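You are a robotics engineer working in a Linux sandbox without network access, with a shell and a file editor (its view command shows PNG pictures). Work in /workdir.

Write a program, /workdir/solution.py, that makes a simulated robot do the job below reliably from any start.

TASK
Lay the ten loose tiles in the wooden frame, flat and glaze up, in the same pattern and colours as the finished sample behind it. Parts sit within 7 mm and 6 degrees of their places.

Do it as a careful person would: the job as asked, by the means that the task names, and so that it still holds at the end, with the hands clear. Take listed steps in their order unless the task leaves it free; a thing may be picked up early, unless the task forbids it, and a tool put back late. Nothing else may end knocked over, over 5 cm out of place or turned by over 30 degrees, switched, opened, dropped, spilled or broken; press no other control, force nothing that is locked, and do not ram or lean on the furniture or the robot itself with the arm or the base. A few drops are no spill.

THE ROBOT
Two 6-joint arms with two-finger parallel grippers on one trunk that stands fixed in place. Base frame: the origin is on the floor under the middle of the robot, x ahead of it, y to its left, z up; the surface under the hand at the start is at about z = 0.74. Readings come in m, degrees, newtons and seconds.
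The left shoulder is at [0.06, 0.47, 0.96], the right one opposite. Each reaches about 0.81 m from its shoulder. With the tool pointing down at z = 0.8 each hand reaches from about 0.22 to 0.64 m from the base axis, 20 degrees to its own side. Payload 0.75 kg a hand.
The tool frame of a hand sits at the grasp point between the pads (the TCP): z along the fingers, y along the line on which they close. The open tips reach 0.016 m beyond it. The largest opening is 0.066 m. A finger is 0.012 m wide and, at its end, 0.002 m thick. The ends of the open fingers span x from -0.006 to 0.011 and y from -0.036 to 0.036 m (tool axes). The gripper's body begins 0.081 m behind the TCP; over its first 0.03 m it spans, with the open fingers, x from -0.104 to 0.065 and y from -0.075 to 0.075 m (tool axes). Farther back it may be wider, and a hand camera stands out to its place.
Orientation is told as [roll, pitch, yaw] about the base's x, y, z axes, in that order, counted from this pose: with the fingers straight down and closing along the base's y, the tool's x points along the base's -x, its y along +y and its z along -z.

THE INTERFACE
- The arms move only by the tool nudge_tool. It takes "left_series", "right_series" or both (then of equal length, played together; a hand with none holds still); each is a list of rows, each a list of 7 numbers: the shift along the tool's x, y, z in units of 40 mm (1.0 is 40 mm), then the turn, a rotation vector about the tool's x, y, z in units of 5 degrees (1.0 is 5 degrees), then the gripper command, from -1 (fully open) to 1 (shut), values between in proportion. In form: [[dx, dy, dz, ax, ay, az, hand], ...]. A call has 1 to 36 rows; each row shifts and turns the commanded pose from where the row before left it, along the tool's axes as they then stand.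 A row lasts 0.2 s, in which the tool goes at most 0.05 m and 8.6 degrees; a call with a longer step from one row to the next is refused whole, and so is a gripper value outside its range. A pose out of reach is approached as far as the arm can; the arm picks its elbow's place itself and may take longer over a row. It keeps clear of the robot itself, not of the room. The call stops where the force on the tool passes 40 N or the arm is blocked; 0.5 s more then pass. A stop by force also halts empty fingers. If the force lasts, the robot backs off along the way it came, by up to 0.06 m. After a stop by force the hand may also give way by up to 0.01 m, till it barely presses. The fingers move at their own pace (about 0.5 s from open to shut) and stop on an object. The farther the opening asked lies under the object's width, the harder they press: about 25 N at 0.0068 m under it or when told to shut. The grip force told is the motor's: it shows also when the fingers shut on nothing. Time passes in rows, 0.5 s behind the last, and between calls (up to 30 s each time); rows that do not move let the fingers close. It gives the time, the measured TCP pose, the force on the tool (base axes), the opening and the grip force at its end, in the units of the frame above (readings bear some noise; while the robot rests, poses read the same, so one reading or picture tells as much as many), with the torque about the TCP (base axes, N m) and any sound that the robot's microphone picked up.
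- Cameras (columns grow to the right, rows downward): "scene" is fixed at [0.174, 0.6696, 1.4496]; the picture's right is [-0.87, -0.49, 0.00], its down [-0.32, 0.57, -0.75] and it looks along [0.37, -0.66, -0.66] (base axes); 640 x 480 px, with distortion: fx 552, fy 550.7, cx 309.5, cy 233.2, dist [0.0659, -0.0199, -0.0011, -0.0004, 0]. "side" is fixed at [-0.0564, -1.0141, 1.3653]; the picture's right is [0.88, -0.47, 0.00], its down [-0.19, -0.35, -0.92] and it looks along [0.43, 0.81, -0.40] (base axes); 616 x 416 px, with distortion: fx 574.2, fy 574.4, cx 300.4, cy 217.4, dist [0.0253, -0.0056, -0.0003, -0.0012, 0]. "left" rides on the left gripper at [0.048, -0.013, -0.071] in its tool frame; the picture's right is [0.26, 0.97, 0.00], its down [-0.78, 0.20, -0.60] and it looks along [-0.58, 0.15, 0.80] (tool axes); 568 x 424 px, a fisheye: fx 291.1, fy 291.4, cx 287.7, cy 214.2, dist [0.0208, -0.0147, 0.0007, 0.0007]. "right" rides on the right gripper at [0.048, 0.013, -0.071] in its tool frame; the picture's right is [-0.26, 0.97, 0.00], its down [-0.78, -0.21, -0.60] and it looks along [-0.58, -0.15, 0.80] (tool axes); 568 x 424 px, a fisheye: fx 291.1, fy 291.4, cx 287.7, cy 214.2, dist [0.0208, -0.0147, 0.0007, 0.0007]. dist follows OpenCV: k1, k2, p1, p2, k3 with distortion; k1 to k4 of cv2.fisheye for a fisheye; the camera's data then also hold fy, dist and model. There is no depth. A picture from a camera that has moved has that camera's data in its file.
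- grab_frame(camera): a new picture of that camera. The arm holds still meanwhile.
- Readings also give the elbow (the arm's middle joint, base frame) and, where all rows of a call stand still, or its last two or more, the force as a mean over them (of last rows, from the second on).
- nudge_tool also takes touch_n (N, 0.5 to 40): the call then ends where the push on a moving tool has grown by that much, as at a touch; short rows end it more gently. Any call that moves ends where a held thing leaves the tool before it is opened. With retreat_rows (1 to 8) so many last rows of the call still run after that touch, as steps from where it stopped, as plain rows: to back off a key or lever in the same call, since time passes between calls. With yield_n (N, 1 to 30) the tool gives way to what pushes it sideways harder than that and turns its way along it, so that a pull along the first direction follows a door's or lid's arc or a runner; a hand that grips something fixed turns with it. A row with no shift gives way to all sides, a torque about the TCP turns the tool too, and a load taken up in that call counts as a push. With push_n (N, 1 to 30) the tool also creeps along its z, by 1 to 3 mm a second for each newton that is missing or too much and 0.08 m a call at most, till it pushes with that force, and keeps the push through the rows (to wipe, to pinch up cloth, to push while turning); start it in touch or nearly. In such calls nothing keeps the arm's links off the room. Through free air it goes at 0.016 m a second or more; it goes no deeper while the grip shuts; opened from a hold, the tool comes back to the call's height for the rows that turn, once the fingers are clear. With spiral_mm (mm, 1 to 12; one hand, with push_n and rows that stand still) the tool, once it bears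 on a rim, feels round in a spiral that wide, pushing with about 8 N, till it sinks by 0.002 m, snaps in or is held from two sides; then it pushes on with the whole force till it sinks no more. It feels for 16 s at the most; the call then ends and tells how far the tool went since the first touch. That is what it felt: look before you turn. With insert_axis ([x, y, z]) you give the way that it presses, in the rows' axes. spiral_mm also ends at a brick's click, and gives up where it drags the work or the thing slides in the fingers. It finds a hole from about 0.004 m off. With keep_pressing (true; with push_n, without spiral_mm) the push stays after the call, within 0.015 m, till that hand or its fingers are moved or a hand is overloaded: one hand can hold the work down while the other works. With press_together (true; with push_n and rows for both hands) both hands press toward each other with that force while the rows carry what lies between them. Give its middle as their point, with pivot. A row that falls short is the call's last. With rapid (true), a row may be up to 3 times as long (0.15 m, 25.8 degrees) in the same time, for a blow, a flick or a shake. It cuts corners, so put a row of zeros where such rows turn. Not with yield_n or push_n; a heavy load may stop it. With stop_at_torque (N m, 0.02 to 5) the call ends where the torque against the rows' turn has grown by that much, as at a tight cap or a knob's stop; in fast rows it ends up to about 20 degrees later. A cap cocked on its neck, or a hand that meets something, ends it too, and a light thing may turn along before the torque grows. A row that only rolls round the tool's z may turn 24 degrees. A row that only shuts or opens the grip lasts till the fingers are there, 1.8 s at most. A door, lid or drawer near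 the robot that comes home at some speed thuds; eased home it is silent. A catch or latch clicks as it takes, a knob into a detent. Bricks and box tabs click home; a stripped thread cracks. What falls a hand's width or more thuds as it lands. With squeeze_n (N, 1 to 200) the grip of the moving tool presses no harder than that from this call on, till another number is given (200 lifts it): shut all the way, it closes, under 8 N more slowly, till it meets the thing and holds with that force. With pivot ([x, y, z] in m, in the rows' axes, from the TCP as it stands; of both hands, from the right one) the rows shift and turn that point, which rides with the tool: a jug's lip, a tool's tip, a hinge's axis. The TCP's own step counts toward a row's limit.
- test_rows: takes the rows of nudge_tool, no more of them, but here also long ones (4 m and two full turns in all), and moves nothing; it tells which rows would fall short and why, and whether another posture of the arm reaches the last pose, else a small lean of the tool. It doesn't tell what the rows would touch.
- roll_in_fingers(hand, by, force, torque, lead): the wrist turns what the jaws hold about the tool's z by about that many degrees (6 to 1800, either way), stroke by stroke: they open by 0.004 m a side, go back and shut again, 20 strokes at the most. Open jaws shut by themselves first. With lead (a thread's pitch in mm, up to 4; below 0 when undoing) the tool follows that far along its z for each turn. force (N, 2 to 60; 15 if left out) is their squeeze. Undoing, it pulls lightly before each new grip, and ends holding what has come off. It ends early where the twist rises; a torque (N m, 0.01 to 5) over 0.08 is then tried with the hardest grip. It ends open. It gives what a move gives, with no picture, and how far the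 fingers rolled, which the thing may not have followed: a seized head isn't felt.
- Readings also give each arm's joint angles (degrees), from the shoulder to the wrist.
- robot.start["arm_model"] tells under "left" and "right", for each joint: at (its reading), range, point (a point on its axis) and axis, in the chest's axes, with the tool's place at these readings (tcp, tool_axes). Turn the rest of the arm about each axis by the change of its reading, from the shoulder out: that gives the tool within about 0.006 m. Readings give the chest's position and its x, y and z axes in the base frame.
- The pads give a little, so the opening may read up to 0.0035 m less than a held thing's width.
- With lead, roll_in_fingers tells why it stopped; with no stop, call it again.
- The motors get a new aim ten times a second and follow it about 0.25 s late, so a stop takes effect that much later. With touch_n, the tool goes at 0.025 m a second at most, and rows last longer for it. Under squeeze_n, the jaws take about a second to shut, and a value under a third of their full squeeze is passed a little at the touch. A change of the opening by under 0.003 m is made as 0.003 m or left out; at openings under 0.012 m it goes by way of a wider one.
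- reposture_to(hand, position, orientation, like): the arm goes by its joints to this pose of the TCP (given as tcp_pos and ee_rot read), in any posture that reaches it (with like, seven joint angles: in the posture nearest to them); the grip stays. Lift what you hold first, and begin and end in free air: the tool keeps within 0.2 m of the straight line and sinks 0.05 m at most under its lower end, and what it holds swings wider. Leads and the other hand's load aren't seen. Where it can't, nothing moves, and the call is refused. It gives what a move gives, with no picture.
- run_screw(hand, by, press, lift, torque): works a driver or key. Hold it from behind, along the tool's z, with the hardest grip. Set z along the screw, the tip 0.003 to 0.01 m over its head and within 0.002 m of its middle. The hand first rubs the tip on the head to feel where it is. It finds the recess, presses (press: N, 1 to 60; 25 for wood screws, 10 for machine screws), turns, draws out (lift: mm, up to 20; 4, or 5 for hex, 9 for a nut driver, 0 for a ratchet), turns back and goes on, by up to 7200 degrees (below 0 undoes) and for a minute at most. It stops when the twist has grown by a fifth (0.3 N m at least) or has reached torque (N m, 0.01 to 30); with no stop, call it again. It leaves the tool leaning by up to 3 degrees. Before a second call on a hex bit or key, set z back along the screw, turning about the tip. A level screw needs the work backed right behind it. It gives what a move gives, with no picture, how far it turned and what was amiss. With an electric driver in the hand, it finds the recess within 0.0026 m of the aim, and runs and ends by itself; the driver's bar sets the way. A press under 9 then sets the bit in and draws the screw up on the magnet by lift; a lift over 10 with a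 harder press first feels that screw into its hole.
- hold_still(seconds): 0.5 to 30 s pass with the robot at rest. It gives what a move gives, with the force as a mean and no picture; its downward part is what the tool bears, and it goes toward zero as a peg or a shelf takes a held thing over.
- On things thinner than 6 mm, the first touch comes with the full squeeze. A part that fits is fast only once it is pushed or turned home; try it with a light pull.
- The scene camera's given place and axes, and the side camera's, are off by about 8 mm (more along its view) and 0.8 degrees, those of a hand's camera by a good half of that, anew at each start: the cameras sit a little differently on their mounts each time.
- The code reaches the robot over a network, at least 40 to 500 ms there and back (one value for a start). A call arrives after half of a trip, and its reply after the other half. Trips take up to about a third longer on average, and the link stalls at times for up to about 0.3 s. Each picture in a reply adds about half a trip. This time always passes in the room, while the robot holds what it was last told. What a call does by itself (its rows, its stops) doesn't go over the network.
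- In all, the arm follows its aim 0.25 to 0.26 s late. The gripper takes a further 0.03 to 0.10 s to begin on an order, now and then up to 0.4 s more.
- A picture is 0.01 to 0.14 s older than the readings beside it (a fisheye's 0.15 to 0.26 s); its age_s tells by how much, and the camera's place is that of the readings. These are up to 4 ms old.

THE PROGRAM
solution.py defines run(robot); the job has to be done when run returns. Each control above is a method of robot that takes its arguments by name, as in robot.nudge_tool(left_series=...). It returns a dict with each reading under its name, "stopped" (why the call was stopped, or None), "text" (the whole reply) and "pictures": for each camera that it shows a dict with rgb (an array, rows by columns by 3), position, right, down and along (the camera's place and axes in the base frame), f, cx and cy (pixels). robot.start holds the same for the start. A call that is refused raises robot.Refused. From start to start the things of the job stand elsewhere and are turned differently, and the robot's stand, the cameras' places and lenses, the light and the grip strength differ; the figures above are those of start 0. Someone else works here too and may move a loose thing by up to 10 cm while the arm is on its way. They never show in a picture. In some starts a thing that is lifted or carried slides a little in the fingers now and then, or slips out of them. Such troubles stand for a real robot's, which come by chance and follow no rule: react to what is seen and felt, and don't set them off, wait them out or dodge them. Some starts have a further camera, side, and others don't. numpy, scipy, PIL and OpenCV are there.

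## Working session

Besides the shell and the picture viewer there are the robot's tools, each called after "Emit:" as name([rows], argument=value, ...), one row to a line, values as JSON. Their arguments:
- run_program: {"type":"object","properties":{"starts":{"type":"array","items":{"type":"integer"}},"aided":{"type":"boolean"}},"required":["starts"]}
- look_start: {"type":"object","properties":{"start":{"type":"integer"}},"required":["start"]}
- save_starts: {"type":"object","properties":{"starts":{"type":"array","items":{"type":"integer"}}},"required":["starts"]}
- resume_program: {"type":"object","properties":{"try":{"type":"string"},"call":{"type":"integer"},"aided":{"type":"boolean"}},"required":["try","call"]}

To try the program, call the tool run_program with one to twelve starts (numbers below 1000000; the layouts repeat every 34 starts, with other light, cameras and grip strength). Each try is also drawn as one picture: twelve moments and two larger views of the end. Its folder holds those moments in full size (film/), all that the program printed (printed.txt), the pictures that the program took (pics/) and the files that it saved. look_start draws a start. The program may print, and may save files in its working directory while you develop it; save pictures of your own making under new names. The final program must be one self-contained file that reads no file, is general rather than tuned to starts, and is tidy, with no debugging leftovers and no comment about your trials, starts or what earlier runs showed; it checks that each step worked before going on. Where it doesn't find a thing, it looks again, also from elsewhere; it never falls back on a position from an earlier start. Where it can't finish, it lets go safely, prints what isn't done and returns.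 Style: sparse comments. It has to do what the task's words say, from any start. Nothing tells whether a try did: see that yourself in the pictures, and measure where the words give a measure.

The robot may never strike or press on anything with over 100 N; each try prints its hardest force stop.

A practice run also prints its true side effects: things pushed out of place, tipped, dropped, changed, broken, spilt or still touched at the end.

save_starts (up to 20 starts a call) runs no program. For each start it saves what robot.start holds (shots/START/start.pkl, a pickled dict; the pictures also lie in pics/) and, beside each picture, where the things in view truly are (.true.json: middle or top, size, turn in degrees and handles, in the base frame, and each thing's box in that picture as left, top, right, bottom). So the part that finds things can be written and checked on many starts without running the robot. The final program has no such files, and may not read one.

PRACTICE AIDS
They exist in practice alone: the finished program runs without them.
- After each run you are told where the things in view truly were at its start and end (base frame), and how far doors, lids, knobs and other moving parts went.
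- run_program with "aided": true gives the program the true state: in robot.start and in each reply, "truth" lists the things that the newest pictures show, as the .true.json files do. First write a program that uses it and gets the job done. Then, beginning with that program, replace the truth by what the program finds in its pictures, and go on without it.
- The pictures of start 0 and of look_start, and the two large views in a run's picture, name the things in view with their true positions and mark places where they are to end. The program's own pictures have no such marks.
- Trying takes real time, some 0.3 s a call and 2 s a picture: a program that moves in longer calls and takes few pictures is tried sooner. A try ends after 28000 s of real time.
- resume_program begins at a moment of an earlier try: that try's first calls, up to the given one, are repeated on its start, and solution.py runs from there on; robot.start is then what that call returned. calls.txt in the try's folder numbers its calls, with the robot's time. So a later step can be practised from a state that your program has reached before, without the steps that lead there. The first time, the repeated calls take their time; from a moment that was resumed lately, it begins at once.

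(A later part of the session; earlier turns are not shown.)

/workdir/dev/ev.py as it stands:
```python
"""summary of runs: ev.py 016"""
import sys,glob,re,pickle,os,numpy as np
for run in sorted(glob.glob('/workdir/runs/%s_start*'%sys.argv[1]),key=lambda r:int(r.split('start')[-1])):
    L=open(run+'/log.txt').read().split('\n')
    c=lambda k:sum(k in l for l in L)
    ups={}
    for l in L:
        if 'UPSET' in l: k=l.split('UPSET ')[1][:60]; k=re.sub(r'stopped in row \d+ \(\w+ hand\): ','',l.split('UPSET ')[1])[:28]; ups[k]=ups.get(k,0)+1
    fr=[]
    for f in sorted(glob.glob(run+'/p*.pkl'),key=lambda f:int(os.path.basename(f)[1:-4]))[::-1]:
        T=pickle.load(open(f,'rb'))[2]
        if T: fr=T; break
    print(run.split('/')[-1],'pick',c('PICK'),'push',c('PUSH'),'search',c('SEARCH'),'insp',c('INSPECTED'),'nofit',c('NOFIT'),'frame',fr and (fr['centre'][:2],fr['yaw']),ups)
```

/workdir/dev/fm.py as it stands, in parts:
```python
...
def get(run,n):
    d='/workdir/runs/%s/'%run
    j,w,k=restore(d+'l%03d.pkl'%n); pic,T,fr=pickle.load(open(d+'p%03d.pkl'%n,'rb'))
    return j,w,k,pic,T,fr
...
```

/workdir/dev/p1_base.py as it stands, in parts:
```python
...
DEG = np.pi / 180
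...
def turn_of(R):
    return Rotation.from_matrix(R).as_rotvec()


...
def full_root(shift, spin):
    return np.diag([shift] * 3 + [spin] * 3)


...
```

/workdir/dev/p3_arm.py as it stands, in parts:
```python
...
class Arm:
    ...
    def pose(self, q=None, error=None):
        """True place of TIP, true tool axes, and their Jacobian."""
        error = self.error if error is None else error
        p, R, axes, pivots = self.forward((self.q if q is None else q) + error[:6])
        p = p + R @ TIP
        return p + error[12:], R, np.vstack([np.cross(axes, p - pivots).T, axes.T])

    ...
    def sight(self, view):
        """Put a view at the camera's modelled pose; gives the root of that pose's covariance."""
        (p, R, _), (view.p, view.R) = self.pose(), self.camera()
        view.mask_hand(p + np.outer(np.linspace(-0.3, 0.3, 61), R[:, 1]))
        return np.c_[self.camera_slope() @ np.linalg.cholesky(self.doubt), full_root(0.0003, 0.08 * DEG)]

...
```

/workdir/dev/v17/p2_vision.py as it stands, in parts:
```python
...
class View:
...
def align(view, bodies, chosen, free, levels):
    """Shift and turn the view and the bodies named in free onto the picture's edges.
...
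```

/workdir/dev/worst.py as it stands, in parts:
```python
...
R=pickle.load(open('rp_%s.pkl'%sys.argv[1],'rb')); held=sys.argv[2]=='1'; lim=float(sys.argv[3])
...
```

```bash
cd /workdir/dev; python3 ev.py 017; grep -n "UPSET\|SEARCH\|->\|NOFIT\|SOUND\|INSPECTED" ../runs/017_start26/log.txt | cut -c1-200
```

```text
017_start12 pick 11 push 5 search 0 insp 1 nofit 0 frame ([0.546, 0.009], -90.0) {}
017_start15 pick 11 push 6 search 2 insp 2 nofit 2 frame ([0.547, 0.01], -90.0) {'something has moved': 2, 'the fingers did not get down': 1}
017_start16 pick 13 push 9 search 0 insp 1 nofit 0 frame ([0.545, 0.01], -90.0) {'the arm fell short': 2, 'the tile is not over its pla': 1, 'the fingers did not get down': 1}
017_start17 pick 11 push 6 search 0 insp 1 nofit 0 frame ([0.545, 0.01], -90.0) {}
017_start18 pick 10 push 10 search 0 insp 3 nofit 0 frame ([0.546, -0.042], -90.0) {'the tile lies otherwise than': 2, 'the fingers did not get down': 1}
017_start19 pick 12 push 5 search 2 insp 1 nofit 2 frame ([0.545, 0.01], -90.0) {'something has moved': 1, 'the tile is not over its pla': 1, 'the held thing left the tool': 1}
017_start20 pick 12 push 9 search 0 insp 3 nofit 0 frame ([0.545, 0.01], -90.0) {'the grasp failed': 1, 'the tile lies otherwise than': 2}
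017_start21 pick 12 push 7 search 3 insp 2 nofit 0 frame ([0.545, 0.01], -90.0) {'something has moved': 1, 'the tile lies otherwise than': 1}
017_start22 pick 12 push 8 search 0 insp 1 nofit 0 frame ([0.545, 0.01], -90.0) {}
017_start23 pick 11 push 9 search 2 insp 2 nofit 0 frame ([0.545, 0.01], -90.0) {'something has moved': 1}
017_start25 pick 1 push 4 search 8 insp 0 nofit 0 frame ([0.595, 0.01], -90.0) {'something has moved': 1}
017_start26 pick 15 push 19 search 11 insp 3 nofit 7 frame ([0.545, 0.011], -90.0) {'the tile lies otherwise than': 4, 'something has moved': 1, 'the held thing left the tool': 3, 'the fingers did not get down': 1}
58:[54 91s] UPSET the tile lies otherwise than thought
78:[88 131s]   look l NOFIT tip [110.7, 75.5, 37.4] Y1#8(75.0,77.9,8.8 y90.3 t9.9 PROP fit0.65/20) true+(11.0,0.1,0.2 y-0.3 t10)
87:[114 161s]   look l NOFIT tip [77.6, 80.6, 8.5] Y1#8(67.4,79.9,7.6 y90.0 t8.8 PROP fit0.65/17) true+(16.6,-0.9,1.4 y-0.0 t9)
100:[134 183s]   look l NOFIT tip [116.7, 76.2, 39.4] Y1#8(78.4,78.6,9.7 y90.2 t12.7 PROP fit0.49/22) true+(16.6,0.4,0.3 y0.8 t13)
104:[143 193s]   look l NOFIT tip [119.1, 77.3, 39.5] Y1#8(80.3,78.4,10.1 y90.4 t10.6 PROP fit0.41/21) true+(9.7,-0.4,-0.1 y-0.4 t11)
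108:[152 203s]   look l NOFIT tip [118.8, 75.8, 40.2] Y1#8(72.4,78.3,8.5 y90.5 t11.0 PROP fit0.65/17) true+(17.6,-0.3,1.5 y-0.5 t11)
109:[152 203s] UPSET the tile lies otherwise than thought
111:[154 205s]   look l NOFIT tip [119.4, 75.5, 40.1]
114:[161 212s] UPSET something has moved
117:[162 214s] SEARCH frame(0.0,0.0,0.0 y0.0 t0.0 fit0.24/59)LOST
118:[164 217s]   -> frame(0.0,0.0,0.0 y0.0 t0.0 fit0.24/59)
121:[166 221s] UPSET the tile lies otherwise than thought
223:[372 488s] UPSET stopped in row 8 (right hand): the held thing left the tool; the commanded pose is now the measured one
227:[375 490s] SEARCH G2#5(39.1,-128.9,0.0 y89.4 t1.5 fit0.59/17)LOST true+(21.9,-46.1,-7.0 y1.6 t0)
229:[377 495s]   -> G2#5(59.8,-176.4,-7.0 y90.6 t0.0 fit0.59/17) true+(1.2,1.4,0.0 y0.4 t0)
270:[453 593s] UPSET stopped in row 11 (left hand): the held thing left the tool; the commanded pose is now the measured one
274:[456 596s] SEARCH G2#4(-79.0,50.2,0.0 y92.3 t4.0 fit0.59/25)LOST true+(2.0,15.8,9.0 y-0.3 t5)
276:[458 600s]   -> G2#4(-76.2,67.1,7.5 y91.5 t4.0 PROP fit0.59/25) true+(-0.8,-1.1,1.5 y0.5 t5)
281:[468 614s] SEARCH W2#2(52.7,27.2,5.0 y-179.8 t0.0 fit0.01/7)LOST true+(-0.7,-1.2,0.0 y-0.2 t0)
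283:[470 617s]   -> W2#2(52.6,26.6,5.0 y-179.7 t0.0 fit0.85/15) true+(-0.6,-0.6,0.0 y-0.3 t0)
284:[470 617s] SEARCH B1#3(78.4,-22.9,5.0 y90.6 t0.0 fit0.00/10)LOST true+(0.6,-0.1,0.0 y-0.6 t0)
286:[472 619s]   -> B1#3(79.2,-23.3,5.0 y89.4 t0.0 fit0.74/5) true+(-0.2,0.3,0.0 y0.6 t0)
287:[472 619s] SEARCH G2#5(27.5,-49.5,5.0 y90.1 t0.0 fit0.01/9)LOST true+(0.5,-1.5,0.0 y-0.1 t0)
289:[475 629s]   -> G2#5(27.8,-51.7,5.0 y90.1 t0.0 fit0.65/10) true+(0.2,0.7,0.0 y-0.1 t0)
310:[511 684s] UPSET stopped in row 5 (right hand): the held thing left the tool; the commanded pose is now the measured one
312:[514 686s]   look r NOFIT tip [-81.0, -238.1, 35.7]
313:[514 686s] SEARCH W2#0(-80.4,-237.7,0.0 y93.9 t0.0 fit0.68/55)LOST true+(0.4,0.7,-7.0 y-0.9 t0)
315:[516 691s]   -> W2#0(-80.7,-237.5,-7.0 y92.9 t0.0 fit0.84/16) true+(0.7,0.5,0.0 y0.1 t0)
332:[545 735s] INSPECTED 
347:[555 747s] SEARCH W2#0(-52.1,-76.3,5.0 y-180.0 t0.0 fit0.11/11)LOST true+(0.1,-0.7,0.0 y0.0 t0)
349:[558 757s]   -> W2#0(-52.4,-77.2,5.0 y179.9 t0.0 fit0.77/27) true+(0.4,0.2,0.0 y0.1 t0)
350:[558 757s] SEARCH G2#5(28.5,-51.0,5.0 y90.1 t0.0 fit0.00/6)LOST true+(-0.5,-0.0,0.0 y-0.1 t0)
352:[560 759s]   -> G2#5(27.6,-51.8,5.0 y89.8 t0.0 fit0.63/10) true+(0.4,0.8,0.0 y0.2 t0)
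355:[562 764s] UPSET the tile lies otherwise than thought
360:[569 781s] INSPECTED 
374:[575 788s] UPSET the fingers did not get down beside the tile
377:[577 790s] SEARCH W2#0(-52.3,-76.5,5.0 y-180.1 t0.0 fit0.10/11)LOST true+(0.3,-0.5,0.0 y0.1 t0)
379:[580 800s]   -> W2#0(-52.6,-77.1,5.0 y179.8 t0.0 fit0.76/27) true+(0.6,0.1,0.0 y0.2 t0)
380:[580 800s] SEARCH G2#5(28.4,-51.1,5.0 y90.3 t0.0 fit0.00/6)LOST true+(-0.4,0.1,0.0 y-0.3 t0)
382:[582 802s]   -> G2#5(27.5,-51.9,5.0 y89.8 t0.0 fit0.62/10) true+(0.5,0.9,0.0 y0.2 t0)
385:[587 817s] INSPECTED 
```

```bash
cd /workdir/dev; cat p2_vision.py; cat mont.py show.py seg.sh
```

```text
TONE = np.array([[0.2, 0.2, 0.2], [0.8, -0.8, 0.0], [0.4, 0.4, -0.8]], np.float32).T


def tone(rgb):
    """Log brightness, red-green and yellow-blue: steps in these ignore gain and colour cast."""
    return np.log(np.asarray(rgb, np.float32) + 14) @ TONE


def sample(image, px, fill=0):
    px = px.astype(np.float32)
    return cv2.remap(image, px[..., 0], px[..., 1], cv2.INTER_LINEAR, borderValue=fill)


class View:
    def __init__(self, pic):
        self.rgb = np.asarray(pic["rgb"], np.float32)
        self.size = np.array(self.rgb.shape[1::-1])
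        self.f = np.array([pic["f"], pic.get("fy", pic["f"])], float)
        self.c = np.array([pic["cx"], pic["cy"]], float)
        self.k = np.r_[np.asarray(pic.get("dist", []), float), np.zeros(5)][:5]
        self.fisheye = pic.get("model") == "fisheye"
        self.p = np.array(pic["position"], float)
        self.R = Rotation.from_matrix(np.array([pic["right"], pic["down"], pic["along"]]).T).as_matrix()
        soft = cv2.GaussianBlur(self.rgb, (0, 0), 1)
        top = soft.max(2)
        level = np.percentile(top, 75)
        robot = ((top < 0.3 * level) & (top - soft.min(2) < 0.09 * level)).astype(np.uint8)
        robot = cv2.morphologyEx(robot, cv2.MORPH_OPEN, np.ones((7, 7), np.uint8))
        self.hidden = cv2.dilate(robot, np.ones((5, 5), np.uint8)).astype(np.float32)

    def mask_hand(self, line):
        """A hand's camera sees the hand only below this line of points; dark patches above it are shadows."""
        px = self.pixels(line)
        rows, columns = np.ogrid[:self.size[1], :self.size[0]]
        above = rows < np.interp(columns, *px[px[:, 0].argsort()].T) - 6
        self.hidden[above & (np.hypot(columns - self.c[0], rows - self.c[1]) < self.f[0])] = 0
        self.hidden = cv2.morphologyEx(self.hidden, cv2.MORPH_CLOSE, np.ones((23, 23), np.uint8))

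    def pixels(self, points):
        x, y, z = np.moveaxis((points - self.p) @ self.R, -1, 0)
        k = self.k
        if self.fisheye:
            r = np.hypot(x, y) + 1e-12
            a = np.arctan2(r, z)
            s = np.minimum(a * a, 2.2)
            g = a * (1 + s * (k[0] + s * (k[1] + s * (k[2] + s * k[3])))) / r
            return np.stack([x * g, y * g], -1) * self.f + self.c
        z = np.maximum(z, 1e-3)
        x, y = x / z, y / z
        s = np.minimum(x * x + y * y, 1.5)
        g = 1 + s * (k[0] + s * (k[1] + s * k[4]))
        return np.stack([x * g + 2 * k[2] * x * y + k[3] * (s + 2 * x * x),
                         y * g + 2 * k[3] * x * y + k[2] * (s + 2 * y * y)], -1) * self.f + self.c

    def rays(self, px):
        K = np.array([[self.f[0], 0, self.c[0]], [0, self.f[1], self.c[1]], [0, 0, 1]])
        px = np.asarray(px, float).reshape(-1, 1, 2)
        flat = cv2.fisheye.undistortPoints(px, K, self.k[:4]) if self.fisheye else cv2.undistortPoints(px, K, self.k)
        d = np.c_[flat.reshape(-1, 2), np.ones(len(px))]
        return d / np.linalg.norm(d, axis=1)[:, None] @ self.R.T

    def shows(self, points):
        px = self.pixels(points)
        inside = (px > 3).all(1) & (px < self.size - 4).all(1)
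        return inside & (sample(self.hidden, px[None], 1)[0] == 0)


def cast(origin, rays, bodies):
    """Distance, body index, paint and glazing of the face that each ray hits first."""
    reach, who = np.full(len(rays), np.inf), np.full(len(rays), -1)
    paints, glazed = np.tile(np.array(PAINT["wood"][0], float), (len(rays), 1)), np.zeros(len(rays), bool)
    for i, body in enumerate(bodies):
        d = body.R.T @ rays.T
        d[np.abs(d) < 1e-9] = 1e-9
        for middle, half, paint in body.parts:
            centre, spread = (middle - (origin - body.p) @ body.R)[:, None] / d, half[:, None] / np.abs(d)
            near = centre - spread
            t = near.max(0)
            hit = (t < (centre + spread).min(0)) & (t > 0) & (t < reach)
            top = near[2, hit] == t[hit]
            reach[hit], who[hit], glazed[hit] = t[hit], i, top & (paint in COLOURS)
            paints[hit] = np.where(top[:, None], *PAINT[paint])
    return reach, who, paints, glazed


def outline(body, view, pitch):
    """Points and directions along the edges of a body that face the camera, evenly spaced in the picture."""
    eye = (view.p - body.p) @ body.R
    middles, axes, lengths = [], [], []
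    for middle, half, _ in body.parts:
        for axis, signs in itertools.product(range(3), CORNERS[:4, 1:]):
            out = np.insert(signs, axis, 0)
            if ((eye - middle - out * half) * out > 0).any():
                middles.append(middle + out * half)
                axes.append(axis)
                lengths.append(half[axis] - 0.002)
    if not middles:
        return np.zeros((0, 3)), np.zeros((0, 3))
    middles, ways = body.p + np.array(middles) @ body.R.T, body.R.T[axes]
    u = np.linspace(-1, 1, 17) * np.array(lengths)[:, None]
    px = view.pixels(middles[:, None] + u[..., None] * ways[:, None])
    runs = np.cumsum(np.minimum(np.linalg.norm(np.diff(px, axis=1, prepend=px[:, :1]), axis=2), 100), axis=1)
    counts = (runs[:, -1] / pitch + 0.6).astype(int)
    u = np.concatenate([np.interp((np.arange(n) + 0.5) / max(n, 1) * run[-1], run, v) for n, run, v in zip(counts, runs, u)])
    ways = np.repeat(ways, counts, axis=0)
    return np.repeat(middles, counts, axis=0) + u[:, None] * ways, ways


class Edges:
    """Visible model edges of the chosen bodies, each point with its best matches across the edge."""

    def __init__(self, view, bodies, chosen, reach):
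        self.count, self.bodies = 0, bodies
        parts = [outline(body, view, (7 if view.fisheye else 3.5) * (1.5 if reach > 30 else 1)) for body in chosen]
        owner = np.repeat([bodies.index(body) for body in chosen], [len(part[0]) for part in parts])
        if len(owner) < 4:
            return
        points, ways = np.concatenate(parts, axis=1)
        keep = view.shows(points)
        if keep.sum() < 4:
            return
        points, ways, owner = points[keep], ways[keep], owner[keep]
        px, distance = view.pixels(points), np.linalg.norm(points - view.p, axis=1)
        along = view.pixels(points + ways * 1e-4) - px
        along /= np.linalg.norm(along, axis=1)[:, None] + 1e-12
        normal = along[:, ::-1] * [1, -1]
        rays = np.vstack([view.rays(px - normal * 1.2), view.rays(px + normal * 1.2), (points - view.p) / distance[:, None]])
        depth, who, paints, glazed = (a.reshape(3, len(px), -1) for a in cast(view.p, rays, bodies))
        own, held = who[..., 0] == owner, np.array([body.carrier is view for body in bodies])[owner]
        glared = np.where(glazed, 0.25 * paints + 0.75 * 235, paints)
        shaded = np.where((held & ~own)[..., None], 0.2 * paints, paints)
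        steps = np.array([tone(p[1]) - tone(p[0]) for p in (paints, glared, shaded)])
        keep = (depth[2, :, 0] > distance - 0.0015) & (np.linalg.norm(steps[0], axis=1) > 0.1)
        keep &= np.where(held, own[0] != own[1], own[0] | own[1])  # a held tile's faces are lit alike: only its outline counts
        if keep.sum() < 4:
            return
        self.points, self.ways, self.owner, self.px, self.normal = (a[keep] for a in (points, ways, owner, px, normal))
        self.count = len(self.points)
        self.match(view, along[keep], steps[:, keep], reach)
        self.slope = np.stack([((view.pixels(self.points + d * 1e-5) - self.px) * self.normal).sum(1) * 1e5
                               for d in np.eye(3)], 1)

    def match(self, view, along, steps, reach):
        u = np.arange(-reach - 3, reach + 3.1, 0.5)
        line = self.px[:, None] + u[None, :, None] * self.normal[:, None]
        profile = sum(sample(view.rgb, line + a * along[:, None]) for a in (-1.5, 0, 1.5)) / 3
        tones = tone(profile)
        sharp = np.linalg.norm(profile[:, 7:-5] - profile[:, 5:-7] + profile[:, 8:-4] - profile[:, 4:-8], axis=2)
        seen = (tones[:, 8:-4] + tones[:, 10:-2] - tones[:, 4:-8] - tones[:, 2:-10]) / 2
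        strength = np.linalg.norm(seen, axis=2) + 1e-6
        score = 0.4 * np.clip(strength / 0.1 - 0.2, 0, 1)
        for step, trust in zip(steps, (1, 0.7, 1)):
            size = np.linalg.norm(step, axis=1)[:, None] + 1e-6
            agree = (seen * step[:, None]).sum(2) / (strength * size)
            score = np.maximum(score, trust * np.clip((agree - 0.35) / 0.5, 0, 1)
                               * np.clip(strength / (0.5 * np.maximum(size, 0.2)) - 0.15, 0, 1))
        peak = np.zeros_like(sharp, bool)
        peak[:, 1:-1] = (sharp[:, 1:-1] >= sharp[:, :-2]) & (sharp[:, 1:-1] > sharp[:, 2:])
        score = score * peak * np.clip(sharp / 25, 0, 1) * (sample(view.hidden, line, 1)[:, 6:-6] == 0)
        rows = np.arange(self.count)[:, None]
        best = np.argsort(-score, axis=1)[:, :4]
        i = np.clip(best, 1, sharp.shape[1] - 2)
        a, b, c = sharp[rows, i - 1], sharp[rows, i], sharp[rows, i + 1]
        self.offset = u[6:-6][i] + 0.5 * np.clip(0.5 * (a - c) / np.minimum(a - 2 * b + c, -1e-6), -1, 1)
        self.score = score[rows, best]

    def settle(self, J, centre, guesses, widths, weight=0.3):
        """Anneal from each guess toward the matches under a unit prior about centre; keep the best."""
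        for width in widths:
            pull = self.nearness(guesses @ J.T, width)
            total = pull.sum(2)
            target = (pull * self.offset).sum(2) / (total + 1e-9)
            total = total / (total + 0.25) * weight / max(width * width / 2, 0.6)
            info = (J.T * total[:, None]) @ J + np.eye(len(centre))
            guesses = np.linalg.solve(info, ((total * target) @ J + centre)[..., None])[..., 0]
        fits = self.nearness(guesses @ J.T, widths[-1]).max(2)
        best = (fits.sum(1) * weight - 0.25 * ((guesses - centre) ** 2).sum(1)).argmax()
        self.fit, self.info = fits[best], info[best]
        return guesses[best]

    def rate(self, body):
        """Note how many points a body shows and how well they fit, along whichever of its level axes does worse."""
        mine = self.owner == self.bodies.index(body)
        groups = [self.fit[mine & (np.abs(self.ways @ axis) > 0.9)] for axis in body.R.T[:2]]
        body.shown = min(map(len, groups))
        body.fit = min(group.mean() for group in groups) if body.shown else 0.0
        return self.fit[mine].mean() if mine.any() else 0.0

    def nearness(self, shifts, width):
        return self.score * np.exp(-0.5 * np.minimum(((self.offset - shifts[:, :, None]) / width) ** 2, 60))


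def align(view, bodies, chosen, free, levels):
    """Shift and turn the view and the bodies named in free onto the picture's edges.

    free maps each to a 6 x k root of its pose covariance; levels are (reach in px, guesses).
    A body moves with its carrier. Returns the last edges, or None if none show.
    """
    rng = np.random.default_rng(0)
    ends = np.cumsum([0] + [root.shape[1] for root in free.values()])
    spans = {thing: slice(a, b) for thing, a, b in zip(free, ends, ends[1:])}
    moved, edges = np.zeros(ends[-1]), None
    for reach, tries in levels:
        found = Edges(view, bodies, chosen, reach)
        if not found.count:
            break
        edges, columns = found, []
        for thing, root in free.items():
            rides = np.array([thing in (body, body.carrier) for body in bodies])[edges.owner] - float(thing is view)
            columns.append(np.c_[edges.slope, np.cross(edges.points - thing.p, edges.slope)] @ root * rides[:, None])
        J = np.hstack(columns)
        guesses = rng.normal(size=(tries, len(moved)))
        guesses[0] = 0
        guesses *= min(1.3, 0.45 * reach / (np.sqrt(((guesses @ J.T) ** 2).mean()) + 1e-9))
        step = edges.settle(J, -moved, guesses, np.geomspace(max(reach / 4, 1.3), max(reach / 25, 1.1), 9))
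        moved += step
        for thing, root in free.items():
            twist = root @ step[spans[thing]]
            Q, pivot = turn(twist[3:]), thing.p
            for part in [thing] + [body for body in bodies if body.carrier is thing]:
                part.p, part.R = pivot + Q @ (part.p - pivot) + twist[:3], Q @ part.R
    if edges:
        spread = np.linalg.inv(edges.info)
        edges.moved = {thing: moved[span] for thing, span in spans.items()}
        edges.narrow = {thing: np.linalg.cholesky(spread[span, span]) for thing, span in spans.items()}
    return edges
import cv2,numpy as np,sys
d=sys.argv[1]; ims=[cv2.imread('/workdir/runs/%s/v%03d.jpg'%(d,int(n))) for n in sys.argv[2:]]
ims=[cv2.resize(i,(568,424)) if i is not None else np.zeros((424,568,3),np.uint8) for i in ims]
for i,n in zip(ims,sys.argv[2:]): cv2.putText(i,n,(5,415),0,0.7,(0,255,255),2)
if len(ims)%2: ims.append(ims[0]*0)
cv2.imwrite('/workdir/view/a.png',np.vstack([np.hstack(ims[k:k+2]) for k in range(0,len(ims),2)]))
"""show.py run:n ... : replay looks, draw overlay with mask"""
from fm import *
ims=[]
for a in sys.argv[1:]:
    run,n=a.split(':'); n=int(n); run=run if '_' in run else '016_start'+run
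    j,w,k,pic,T,fr=get(run,n); v=View(pic); j.picture=lambda c:v
    S={}
    f=World.observe
    def g(*a,**k): S['e']=f(*a,**k); return S['e']
    World.observe=g
    try: j.look(*w,**k)
    except Upset as e: print(a,e)
    World.observe=f
    v.rgb=255*(v.rgb/255)**0.6
    im=overlay(v,S['e'],None)
    cs,_=cv2.findContours(v.hidden.astype(np.uint8),cv2.RETR_LIST,cv2.CHAIN_APPROX_NONE); cv2.drawContours(im,cs,-1,(0,255,255),1)
    cv2.putText(im,a,(5,415),0,0.6,(0,255,0),2); ims.append(cv2.resize(im,(568,424)))
if len(ims)%2: ims.append(ims[0]*0)
cv2.imwrite('/workdir/view/a.png',np.vstack([np.hstack(ims[k:k+2]) for k in range(0,len(ims),2)])[:,:,::-1])
#!/bin/bash
# seg.sh RUN a b : log and moves between calls
cd /workdir/runs/$1; (awk -v a=$2 -v b=$3 '{n=substr($1,2)+0; if(substr($1,1,1)=="[" && n>=a && n<=b) print n+0.5, $0}' log.txt; [ -z "$4" ] && awk -v a=$2 -v b=$3 '{if($1>=a && $1<=b) print $1, $0}' moves.txt) | sort -s -n -k1,1 | cut -d' ' -f2- | sed 's/, /,/g' | cut -c1-175
```

```bash
cd /workdir/dev; ./seg.sh 017_start26 18 125 x | grep -v landing; python3 mont.py 017_start26 54 88 104 114
```

```text
[19 51s]   look l fit 0.75 tip [64.1,339.5,38.0] Y1#8(63.7,340.2,-7.0 y73.0 t0.0 fit0.59/24) true+(0.3,-1.2,0.0 y0.0 t0)
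[25 57s]   look l fit 0.52 tip [62.1,338.2,-8.8] Y1#8(64.0,341.1,-7.0 y74.1 t0.0 fit0.39/18) true+(-0.0,-2.1,0.0 y-1.1 t0)
[28 60s]   look l fit 0.53 tip [64.5,339.1,-6.8] Y1#8(63.5,341.4,-7.0 y73.4 t0.0 fit0.39/22) true+(0.5,-2.4,0.0 y-0.4 t0)
[32 64s]   look l fit 0.80 tip [63.4,339.6,33.8] Y1#8(63.3,340.1,34.3 y72.7 t2.0 fit0.84/11) true+(-0.3,-2.1,-1.3 y0.3 t3)
[32 64s] SET the yellow tile at row 1,column 1 slot [78.0,78.0,5.0] hold [-0.02,0.44,-0.43] gap 48.8
[34 68s]   look l fit 0.51 tip [71.5,69.8,35.7] Y1#8(71.3,69.9,36.1 y89.1 t0.5 fit0.72/10) true+(1.7,-0.9,1.9 y0.9 t1)
[38 72s]   look l fit 0.53 tip [72.9,72.7,18.9] Y1#8(72.1,73.0,19.5 y90.4 t0.2 fit0.61/11) true+(4.9,-1.0,1.5 y0.6 t1)
[41 74s]   look l fit 0.54 tip [74.6,73.1,19.0] Y1#8(73.8,73.4,19.5 y90.6 t0.2 fit0.55/11) true+(5.2,-1.4,1.5 y0.4 t1)
[43 76s]   look l fit 0.61 tip [75.4,74.4,10.4] Y1#8(74.6,74.6,10.8 y91.0 t0.4 fit0.76/10) true+(6.4,-1.6,2.2 y-0.0 t1)
[46 79s]   look l fit 0.61 tip [79.0,80.3,9.2] Y1#8(78.2,80.6,9.7 y91.9 t0.7 fit0.75/11) true+(5.8,-1.6,2.3 y-0.9 t1)
[49 81s]   look l fit 0.61 tip [79.3,79.2,9.3] Y1#8(78.5,79.4,9.8 y92.0 t0.5 fit0.72/10) true+(6.5,-1.4,2.2 y-1.0 t1)
[52 85s]   look l fit 0.45 tip [76.5,77.6,40.3] Y1#8(74.4,78.9,6.5 y91.8 t9.1 PROP fit0.58/29) true+(9.6,-0.9,2.5 y-0.8 t9)
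[52 85s]   misfit [4.01,1.75]
[52 85s] PUSH left Y1#8(74.4,78.9,6.5 y91.8 t9.1 PROP fit0.58/29) true+(9.6,-0.9,2.5 y-0.8 t9) az-31 lean47 cost 0.69 dir-179 len3.8 at [-0.07,-24.43,1.4]
[54 91s]   look l fit 0.45 tip [109.4,79.7,34.2] Y1#8(71.9,80.5,5.0 y91.3 t0.0 fit0.67/21) true+(12.1,-2.5,4.0 y-0.3 t9)
[54 91s] UPSET the tile lies otherwise than thought
[54 91s] RECOVER
[56 93s]   look l fit 0.38 tip [108.3,78.6,38.6]
[56 93s] PICK left W2#6(78.1,239.1,-7.0 y86.3 t0.0 fit0.00/0) true+(11.9,-4.1,0.0 y0.7 t0) az-94 lean29 cost 0.38 pt [0.0,0.0,0.0] open 66.0
[58 97s]   look l fit 0.67 tip [79.3,238.1,41.4] W2#6(79.0,236.9,-7.0 y87.9 t0.0 fit0.82/12) true+(11.0,-1.9,0.0 y-0.9 t0)
[64 103s]   look l fit 0.72 tip [78.8,237.3,-6.0] W2#6(78.9,237.2,-7.0 y87.9 t0.0 fit0.82/44) true+(11.1,-2.2,0.0 y-0.9 t0)
[68 107s]   look l fit 0.68 tip [82.6,237.5,37.1] W2#6(82.7,237.2,37.7 y88.0 t2.1 fit0.90/25) true+(10.3,-2.2,-0.7 y-1.0 t2)
[68 107s] SET the white tile at row 2,column 1 slot [0.0,78.0,5.0] hold [-0.48,0.11,-0.28] gap 49.2
[70 113s]   look l fit 0.67 tip [-7.6,72.6,39.0] W2#6(-7.4,73.0,39.5 y180.5 t0.7 fit0.82/26) true+(8.4,-0.0,-1.5 y-1.5 t0)
[74 116s]   look l fit 0.70 tip [-5.6,74.4,16.3] W2#6(-5.5,74.5,16.6 y179.3 t0.5 fit0.95/26) true+(9.5,0.5,-0.6 y-0.3 t0)
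[77 119s]   look l fit 0.71 tip [-5.5,74.2,8.8] W2#6(-5.3,74.5,9.2 y179.2 t1.1 fit0.96/26) true+(9.3,0.5,-0.2 y-0.2 t1)
[80 122s]   look l fit 0.72 tip [-2.0,77.8,9.0] W2#6(-1.8,78.0,9.4 y179.8 t0.7 fit0.96/26) true+(9.8,-0.0,-0.4 y-0.8 t0)
[83 125s]   look l fit 0.69 tip [-0.3,77.3,13.3] W2#6(-0.1,77.5,13.7 y180.1 t0.4 fit0.96/26) true+(10.1,-0.5,0.3 y-0.1 t0)
[86 128s]   look l fit 0.72 tip [-0.6,76.6,42.8] W2#6(-2.2,77.5,5.0 y179.8 t0.0 fit0.92/13) true+(11.2,-0.5,0.0 y0.2 t0)
[86 128s]   misfit [2.29,0.23]
[86 128s] PUSH left Y1#8(75.0,77.9,8.8 y90.3 t9.9 PROP fit0.70/12) true+(11.0,0.1,0.2 y-0.3 t10) az-31 lean37 cost 0.76 dir179 len3.1 at [-0.02,-24.19,0.37]
[88 131s]   look l NOFIT tip [110.7,75.5,37.4] Y1#8(75.0,77.9,8.8 y90.3 t9.9 PROP fit0.65/20) true+(11.0,0.1,0.2 y-0.3 t10)
[92 135s]   look l fit 0.47 tip [109.5,77.0,13.0] Y1#8(70.4,78.4,8.6 y89.9 t9.5 PROP fit0.39/23) true+(15.6,-0.4,0.4 y0.1 t10)
[95 139s]   look l fit 0.46 tip [102.7,76.8,41.4] Y1#8(68.7,78.3,9.1 y90.5 t10.7 PROP fit0.67/19) true+(17.3,-0.3,-0.1 y-0.5 t10)
[95 139s] PUSH left Y1#8(68.7,78.3,9.1 y90.5 t10.7 PROP fit0.67/19) true+(17.3,-0.3,-0.1 y-0.5 t10) az-31 lean37 cost 0.64 dir-179 len3.2 at [-0.07,-24.13,0.38]
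[97 140s]   look l fit 0.46 tip [104.1,77.0,38.5] Y1#8(68.9,78.3,8.8 y90.3 t10.4 PROP fit0.66/20) true+(17.1,-0.3,0.2 y-0.3 t10)
[102 146s]   look l fit 0.48 tip [107.2,77.9,11.6] Y1#8(69.3,78.2,9.6 y89.7 t10.1 PROP fit0.44/26) true+(16.7,-0.2,-0.6 y0.3 t10)
[106 150s]   look l fit 0.51 tip [97.0,76.7,39.4] Y1#8(66.9,79.4,9.0 y90.7 t10.3 PROP fit0.72/19) true+(17.1,-0.4,0.0 y-0.7 t9)
[106 150s] PICK left Y1#8(66.9,79.4,9.0 y90.7 t10.3 PROP fit0.72/19) true+(17.1,-0.4,0.0 y-0.7 t9) az1 lean57 cost 0.97 pt [-0.0,-11.0,0.0] open 66.0
[108 155s]   look l fit 0.56 tip [77.4,78.8,39.1] Y1#8(66.6,79.8,7.7 y90.2 t9.3 PROP fit0.69/18) true+(17.4,-0.8,1.3 y-0.2 t9)
[114 161s]   look l NOFIT tip [77.6,80.6,8.5] Y1#8(67.4,79.9,7.6 y90.0 t8.8 PROP fit0.65/17) true+(16.6,-0.9,1.4 y-0.0 t9)
[117 164s]   look l fit 0.54 tip [75.6,78.6,38.6] Y1#8(65.5,78.8,39.0 y90.0 t9.2 PROP fit0.72/11) true+(17.5,-0.8,-0.0 y0.0 t10)
[117 164s] SET the yellow tile at row 1,column 1 slot [78.0,78.0,5.0] hold [5.21,0.34,-8.61] gap 49.0
[119 167s]   look l fit 0.56 tip [82.1,71.7,38.6] Y1#8(72.2,72.0,40.8 y89.8 t0.2 PROP fit0.60/10) true+(16.8,1.0,-0.8 y0.2 t1)
[123 171s]   look l fit 0.64 tip [83.9,73.9,16.0] Y1#8(74.0,74.0,17.9 y90.0 t0.3 PROP fit0.52/9) true+(17.0,1.0,-0.9 y0.0 t0)[ WARN:0@0.014] global loadsave.cpp:275 findDecoder imread_('/workdir/runs/017_start26/v104.jpg'): can't open/read file: check file path/integrity
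```

View /workdir/view/a.png

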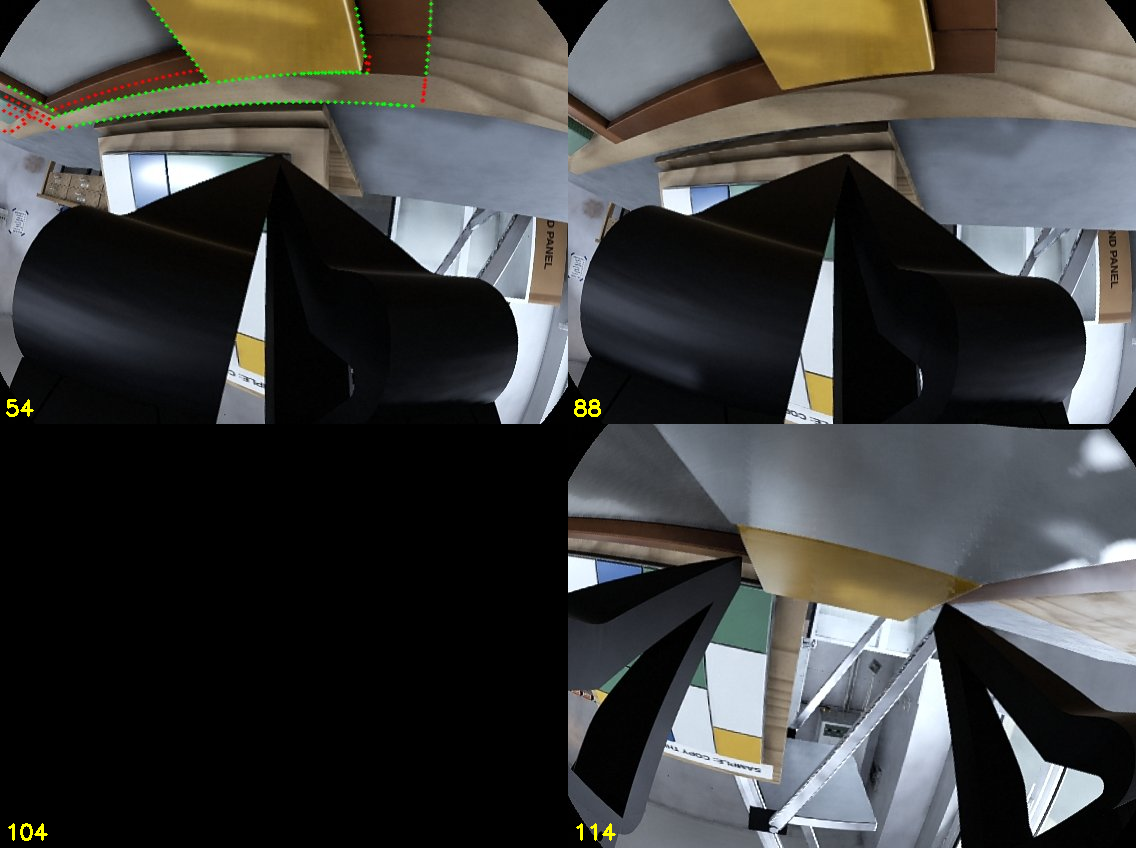

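```bash
cd /workdir/dev; cat fm.py rp.py; python3 show.py 017_start26:34 017_start26:38 017_start26:43 017_start26:52
```

```text
from lib import *
import glob
def get(run,n):
    d='/workdir/runs/%s/'%run
    j,w,k=restore(d+'l%03d.pkl'%n); pic,T,fr=pickle.load(open(d+'p%03d.pkl'%n,'rb'))
    return j,w,k,pic,T,fr
if __name__=='__main__':
    ims=[]
    for run,n in [('016_start13',47),('016_start2',300),('016_start11',None),('016_start6',None),('016_start3',None),('016_start9',None)]:
        if n is None:
            want={'016_start11':0,'016_start6':0.066,'016_start3':0.058,'016_start9':0}[run]
            for f in sorted(glob.glob('/workdir/runs/%s/l[0-9]*.pkl'%run))[30:]:
                j=restore(f)[0]
                if abs(j.arm.gap-want)<0.001: n=int(f[-7:-4]); break
        j,w,k,pic,T,fr=get(run,n); v=View(pic); a=j.arm; a.sight(v); p,R,_=a.pose()
        im=(255*(v.rgb/255)**0.5).astype(np.uint8).copy()
        for px in v.pixels(p+hand_points(round(a.gap,3))@R.T): cv2.circle(im,tuple(px.astype(int)),1,(255,0,0),-1)
        cs,_=cv2.findContours(v.hidden.astype(np.uint8),cv2.RETR_LIST,cv2.CHAIN_APPROX_NONE); cv2.drawContours(im,cs,-1,(0,255,255),1)
        cv2.putText(im,'%s %d %s %.0f'%(run,n,a.name,a.gap*1e3),(5,415),0,0.6,(0,255,0),2)
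        ims.append(cv2.resize(im,(568,424)))
    cv2.imwrite('/workdir/view/a.png',np.vstack([np.hstack(ims[k:k+2]) for k in range(0,6,2)])[:,:,::-1])
"""replay looks: rp.py TAG MODE RUNGLOB ; MODE held|all"""
import os; os.environ['OMP_NUM_THREADS']=os.environ['OPENBLAS_NUM_THREADS']='1'
from fm import *
cv2.setNumThreads(1)
import multiprocessing as mp
def terr(w,t,T,fr):
    c=[x for x in T if x['name']==('oblong tile' if t.cells==2 else 'square tile')]
    if not c or not fr: return None
    F=Frame(fr['centre'],wrap(fr['yaw']*DEG,np.pi/2))
    x=min(c,key=lambda x:np.linalg.norm(F.local(np.array(x['centre']))-w.frame.local(t.p)))
    d=(F.local(np.array(x['centre']))-w.frame.local(t.p))*1e3
    return np.r_[d,wrap(x['yaw']*DEG-F.yaw-t.yaw+w.frame.yaw,t.period)/DEG,x['tilt']-t.tilt/DEG]
def one(run):
    out=[]; hold=None
    for f in sorted(glob.glob('/workdir/runs/%s/l[0-9]*.pkl'%run)):
        n=int(f[-7:-4])
        if not os.path.exists(f.replace('/l','/p')): continue
        j=restore(f)[0]
        if not j.held: hold=None
        if MODE=='held' and not j.held or not j.plan: continue
        j,w,k,pic,T,fr=get(run,n)
        j.picture=lambda c:View(pic); j.world.frame.parts=Frame(np.zeros(3),0).parts
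        if j.held and hold is not None and hold[0]==j.world.tiles.index(j.held): j.hold=hold[1]
        if os.environ.get('PERT') and j.held:
            if hold is None: pass
            else: j.hold=restore(f)[0].hold
            g=np.random.default_rng(n); Q=turn([0,g.normal()*5*DEG,0]); ax=j.hold[1][:,0] if abs(j.hold[1][1,0])<0.7 else j.hold[1][:,1]
            j.hold=Q@(j.hold[0]+ax*g.normal()*0.005+j.hold[1][:,2]*g.normal()*0.0015),Q@j.hold[1]
        t0=time.process_time(); up=''
        try: j.look(*w,**k)
        except Upset as e: up=str(e)
        if j.held: hold=j.world.tiles.index(j.held),j.hold
        for t in ([j.held] if j.held else list(w)):
            e=terr(j.world,t,T,fr)
            out.append(dict(run=run,n=n,held=t is j.held,e=e,fit=t.fit,shown=t.shown,loc=j.world.frame.local(t.p),up=up,cpu=time.process_time()-t0,col=t.colour,cells=t.cells,missed=[b.missed for b in [j.world.frame]+j.world.tiles]))
    return out
if __name__=='__main__':
    TAG,MODE=sys.argv[1:3]
    runs=[r.split('/')[-1] for g in sys.argv[3:] for r in sorted(glob.glob('/workdir/runs/'+g)) if r.split('/')[-1]!='016_start12']
    with mp.Pool(2) as P: R=sum(P.map(one,runs,1),[])
    pickle.dump(R,open('rp_%s.pkl'%TAG,'wb'))
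    for held in(True,False):
        S=[r for r in R if r['held']==held and r['e'] is not None and np.abs(r['loc'][:2]).max()<0.12 and not r['up']]
        if not S: continue
        E=np.array([r['e'] for r in S]); d=np.linalg.norm(E[:,:2],axis=1)
        print('held' if held else 'lying',len(S),'rms',np.sqrt((np.clip(E,-8,8)**2).mean(0)),'xy pct50/90/99',np.percentile(d,(50,90,99)),'>2.5:',(d>2.5).sum(),'tilt>3:',(abs(E[:,4])>3).sum(),'fit %.2f'%np.mean([r['fit'] for r in S]),'cpu %.2f'%np.mean([r['cpu'] for r in S]))
    print('upsets',[(r['run'][4:],r['n']) for r in R if r['up']],'missed',sum(max(r['missed'])>0 for r in R),'frame missed',sum(r['missed'][0]>0 for r in R))
```

View /workdir/view/a.png

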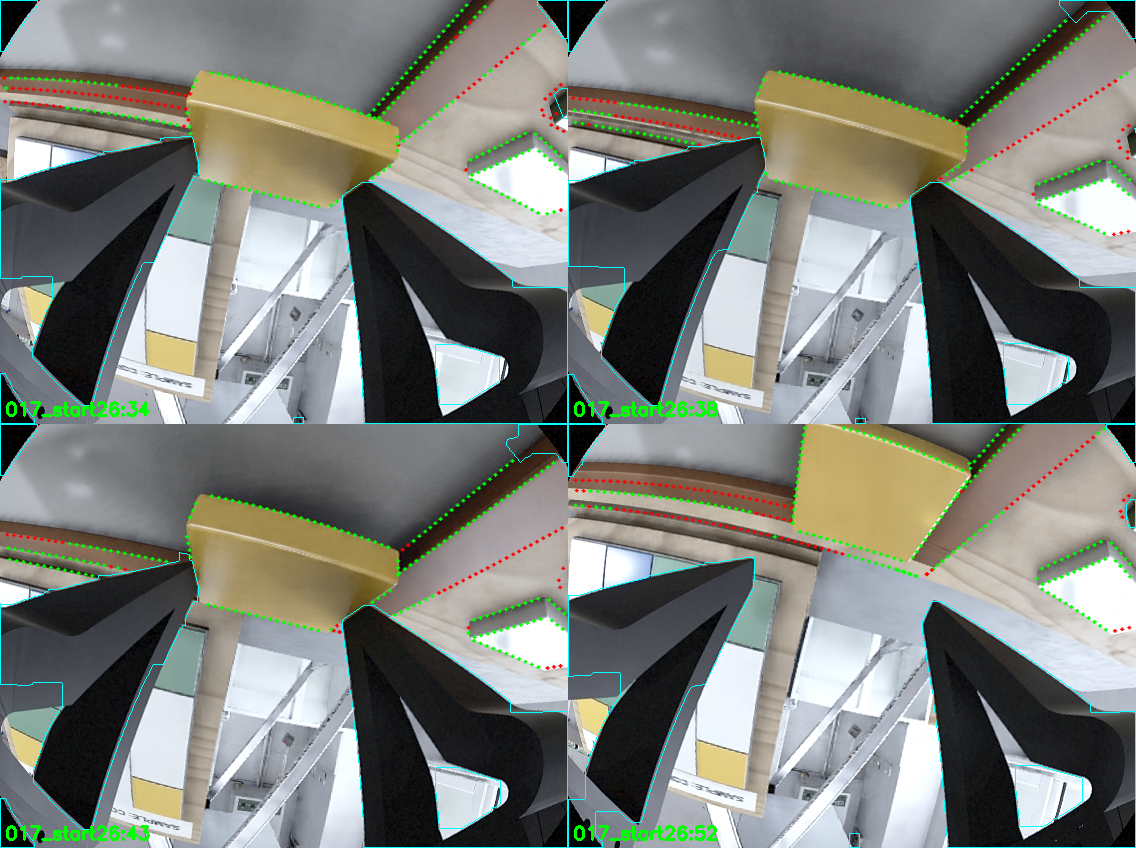

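```bash
cd /workdir/dev; cat worst.py; time python3 rp.py a0 all '017_start*' '018_start*'; cat > d4.py <<'E'
from fm import *
for n in (19,25,28,32,34,38,41,43):
    j,w,k,pic,T,fr=get('017_start26',n); v=View(pic); a=j.arm; W=j.world
    root=a.sight(v); p0,R0=v.p,v.R; t=j.held
    if t: p,R,_=a.pose(); t.p,t.R,t.carrier=p+R@j.hold[0],R@j.hold[1],v
    st=[b for b in W.bodies if b is not t]
    sd=np.sqrt((root**2).sum(1))
    e=align(v,W.bodies,st,{v:np.c_[root,full_root(0.002,0.7*DEG)]},((24,30),(6,5),(3,1)))
    print(n,'sd',sd[:3]*1e3,sd[3:]/DEG,'moved',(v.p-p0)*1e3,turn_of(v.R@R0.T)/DEG,'fit %.2f'%e.fit.mean(),a.q/DEG)
E
python3 d4.py
```

```text
import pickle,sys,numpy as np
np.set_printoptions(precision=1,suppress=True,linewidth=200)
R=pickle.load(open('rp_%s.pkl'%sys.argv[1],'rb')); held=sys.argv[2]=='1'; lim=float(sys.argv[3])
last=None
for r in R:
    if r['held']==held and r['e'] is not None and np.abs(r['loc'][:2]).max()<0.12 and not r['up'] and (np.linalg.norm(r['e'][:2])>lim or abs(r['e'][4])>lim):
        if last and last[0]==r['run'] and r['n']-last[1]<12: print('',r['n'],end='')
        else: print('\n',r['run'][4:],r['col'],r['cells'],r['e'],'fit %.2f'%r['fit'],r['n'],end='')
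        last=r['run'],r['n']
print()
held 676 rms [1.38 0.79 0.55 0.44 0.52] xy pct50/90/99 [0.92 1.84 9.56] >2.5: 26 tilt>3: 1 fit 0.70 cpu 0.20
lying 390 rms [2.09 0.93 0.93 0.52 1.14] xy pct50/90/99 [ 1.02  2.7  17.1 ] >2.5: 40 tilt>3: 10 fit 0.65 cpu 0.08
upsets [('start15', 34), ('start15', 224), ('start19', 49), ('start21', 53), ('start23', 348), ('start25', 70), ('start26', 161)] missed 34 frame missed 17
19 sd [1.85 1.89 1.03] [0.34 0.26 0.35] moved [ 2.21  3.   -0.17] [0.17 0.33 0.02] fit 0.74 [ 10.33  32.32 102.62  55.09   4.52 -60.61]
25 sd [1.05 1.1  0.91] [0.28 0.22 0.35] moved [-0.27 -0.57 -0.85] [-0.19  0.41 -0.25] fit 0.49 [ 10.65  38.64 101.13  83.6    2.8  -88.1 ]
28 sd [0.89 0.95 0.53] [0.17 0.17 0.33] moved [ 0.29 -0.16  0.06] [-0.09  0.19 -0.05] fit 0.51 [ 10.51  38.6  100.88  85.57   2.79 -90.13]
32 sd [0.73 0.78 0.56] [0.17 0.16 0.29] moved [0.42 1.3  1.48] [ 0.05  0.01 -0.3 ] fit 0.80 [ 10.52  32.65 103.83  81.82   2.73 -86.58]
34 sd [1.72 0.98 1.04] [0.26 0.3  0.27] moved [ 2.19 -2.04  1.14] [-0.34 -0.65 -0.25] fit 0.69 [  42.32   58.57   49.49  144.58  -48.01 -118.99]
38 sd [0.85 0.76 0.75] [0.19 0.2  0.21] moved [ 1.73 -1.35  2.07] [-0.8  -0.39  0.61] fit 0.61 [  42.02   60.55   48.93  143.41  -46.96 -116.79]
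41 sd [0.73 0.66 0.62] [0.16 0.18 0.19] moved [ 2.44 -1.45  3.  ] [-1.03  0.01  0.66] fit 0.59 [  41.82   60.95   48.17  143.59  -47.   -117.21]
43 sd [0.67 0.61 0.56] [0.14 0.17 0.18] moved [ 1.19 -0.37 -0.13] [0.23 0.31 0.4 ] fit 0.53 [  41.72   62.07   47.58  143.22  -46.71 -116.68]
real	2m2.307s
user	3m50.162s
sys	0m2.620s
```

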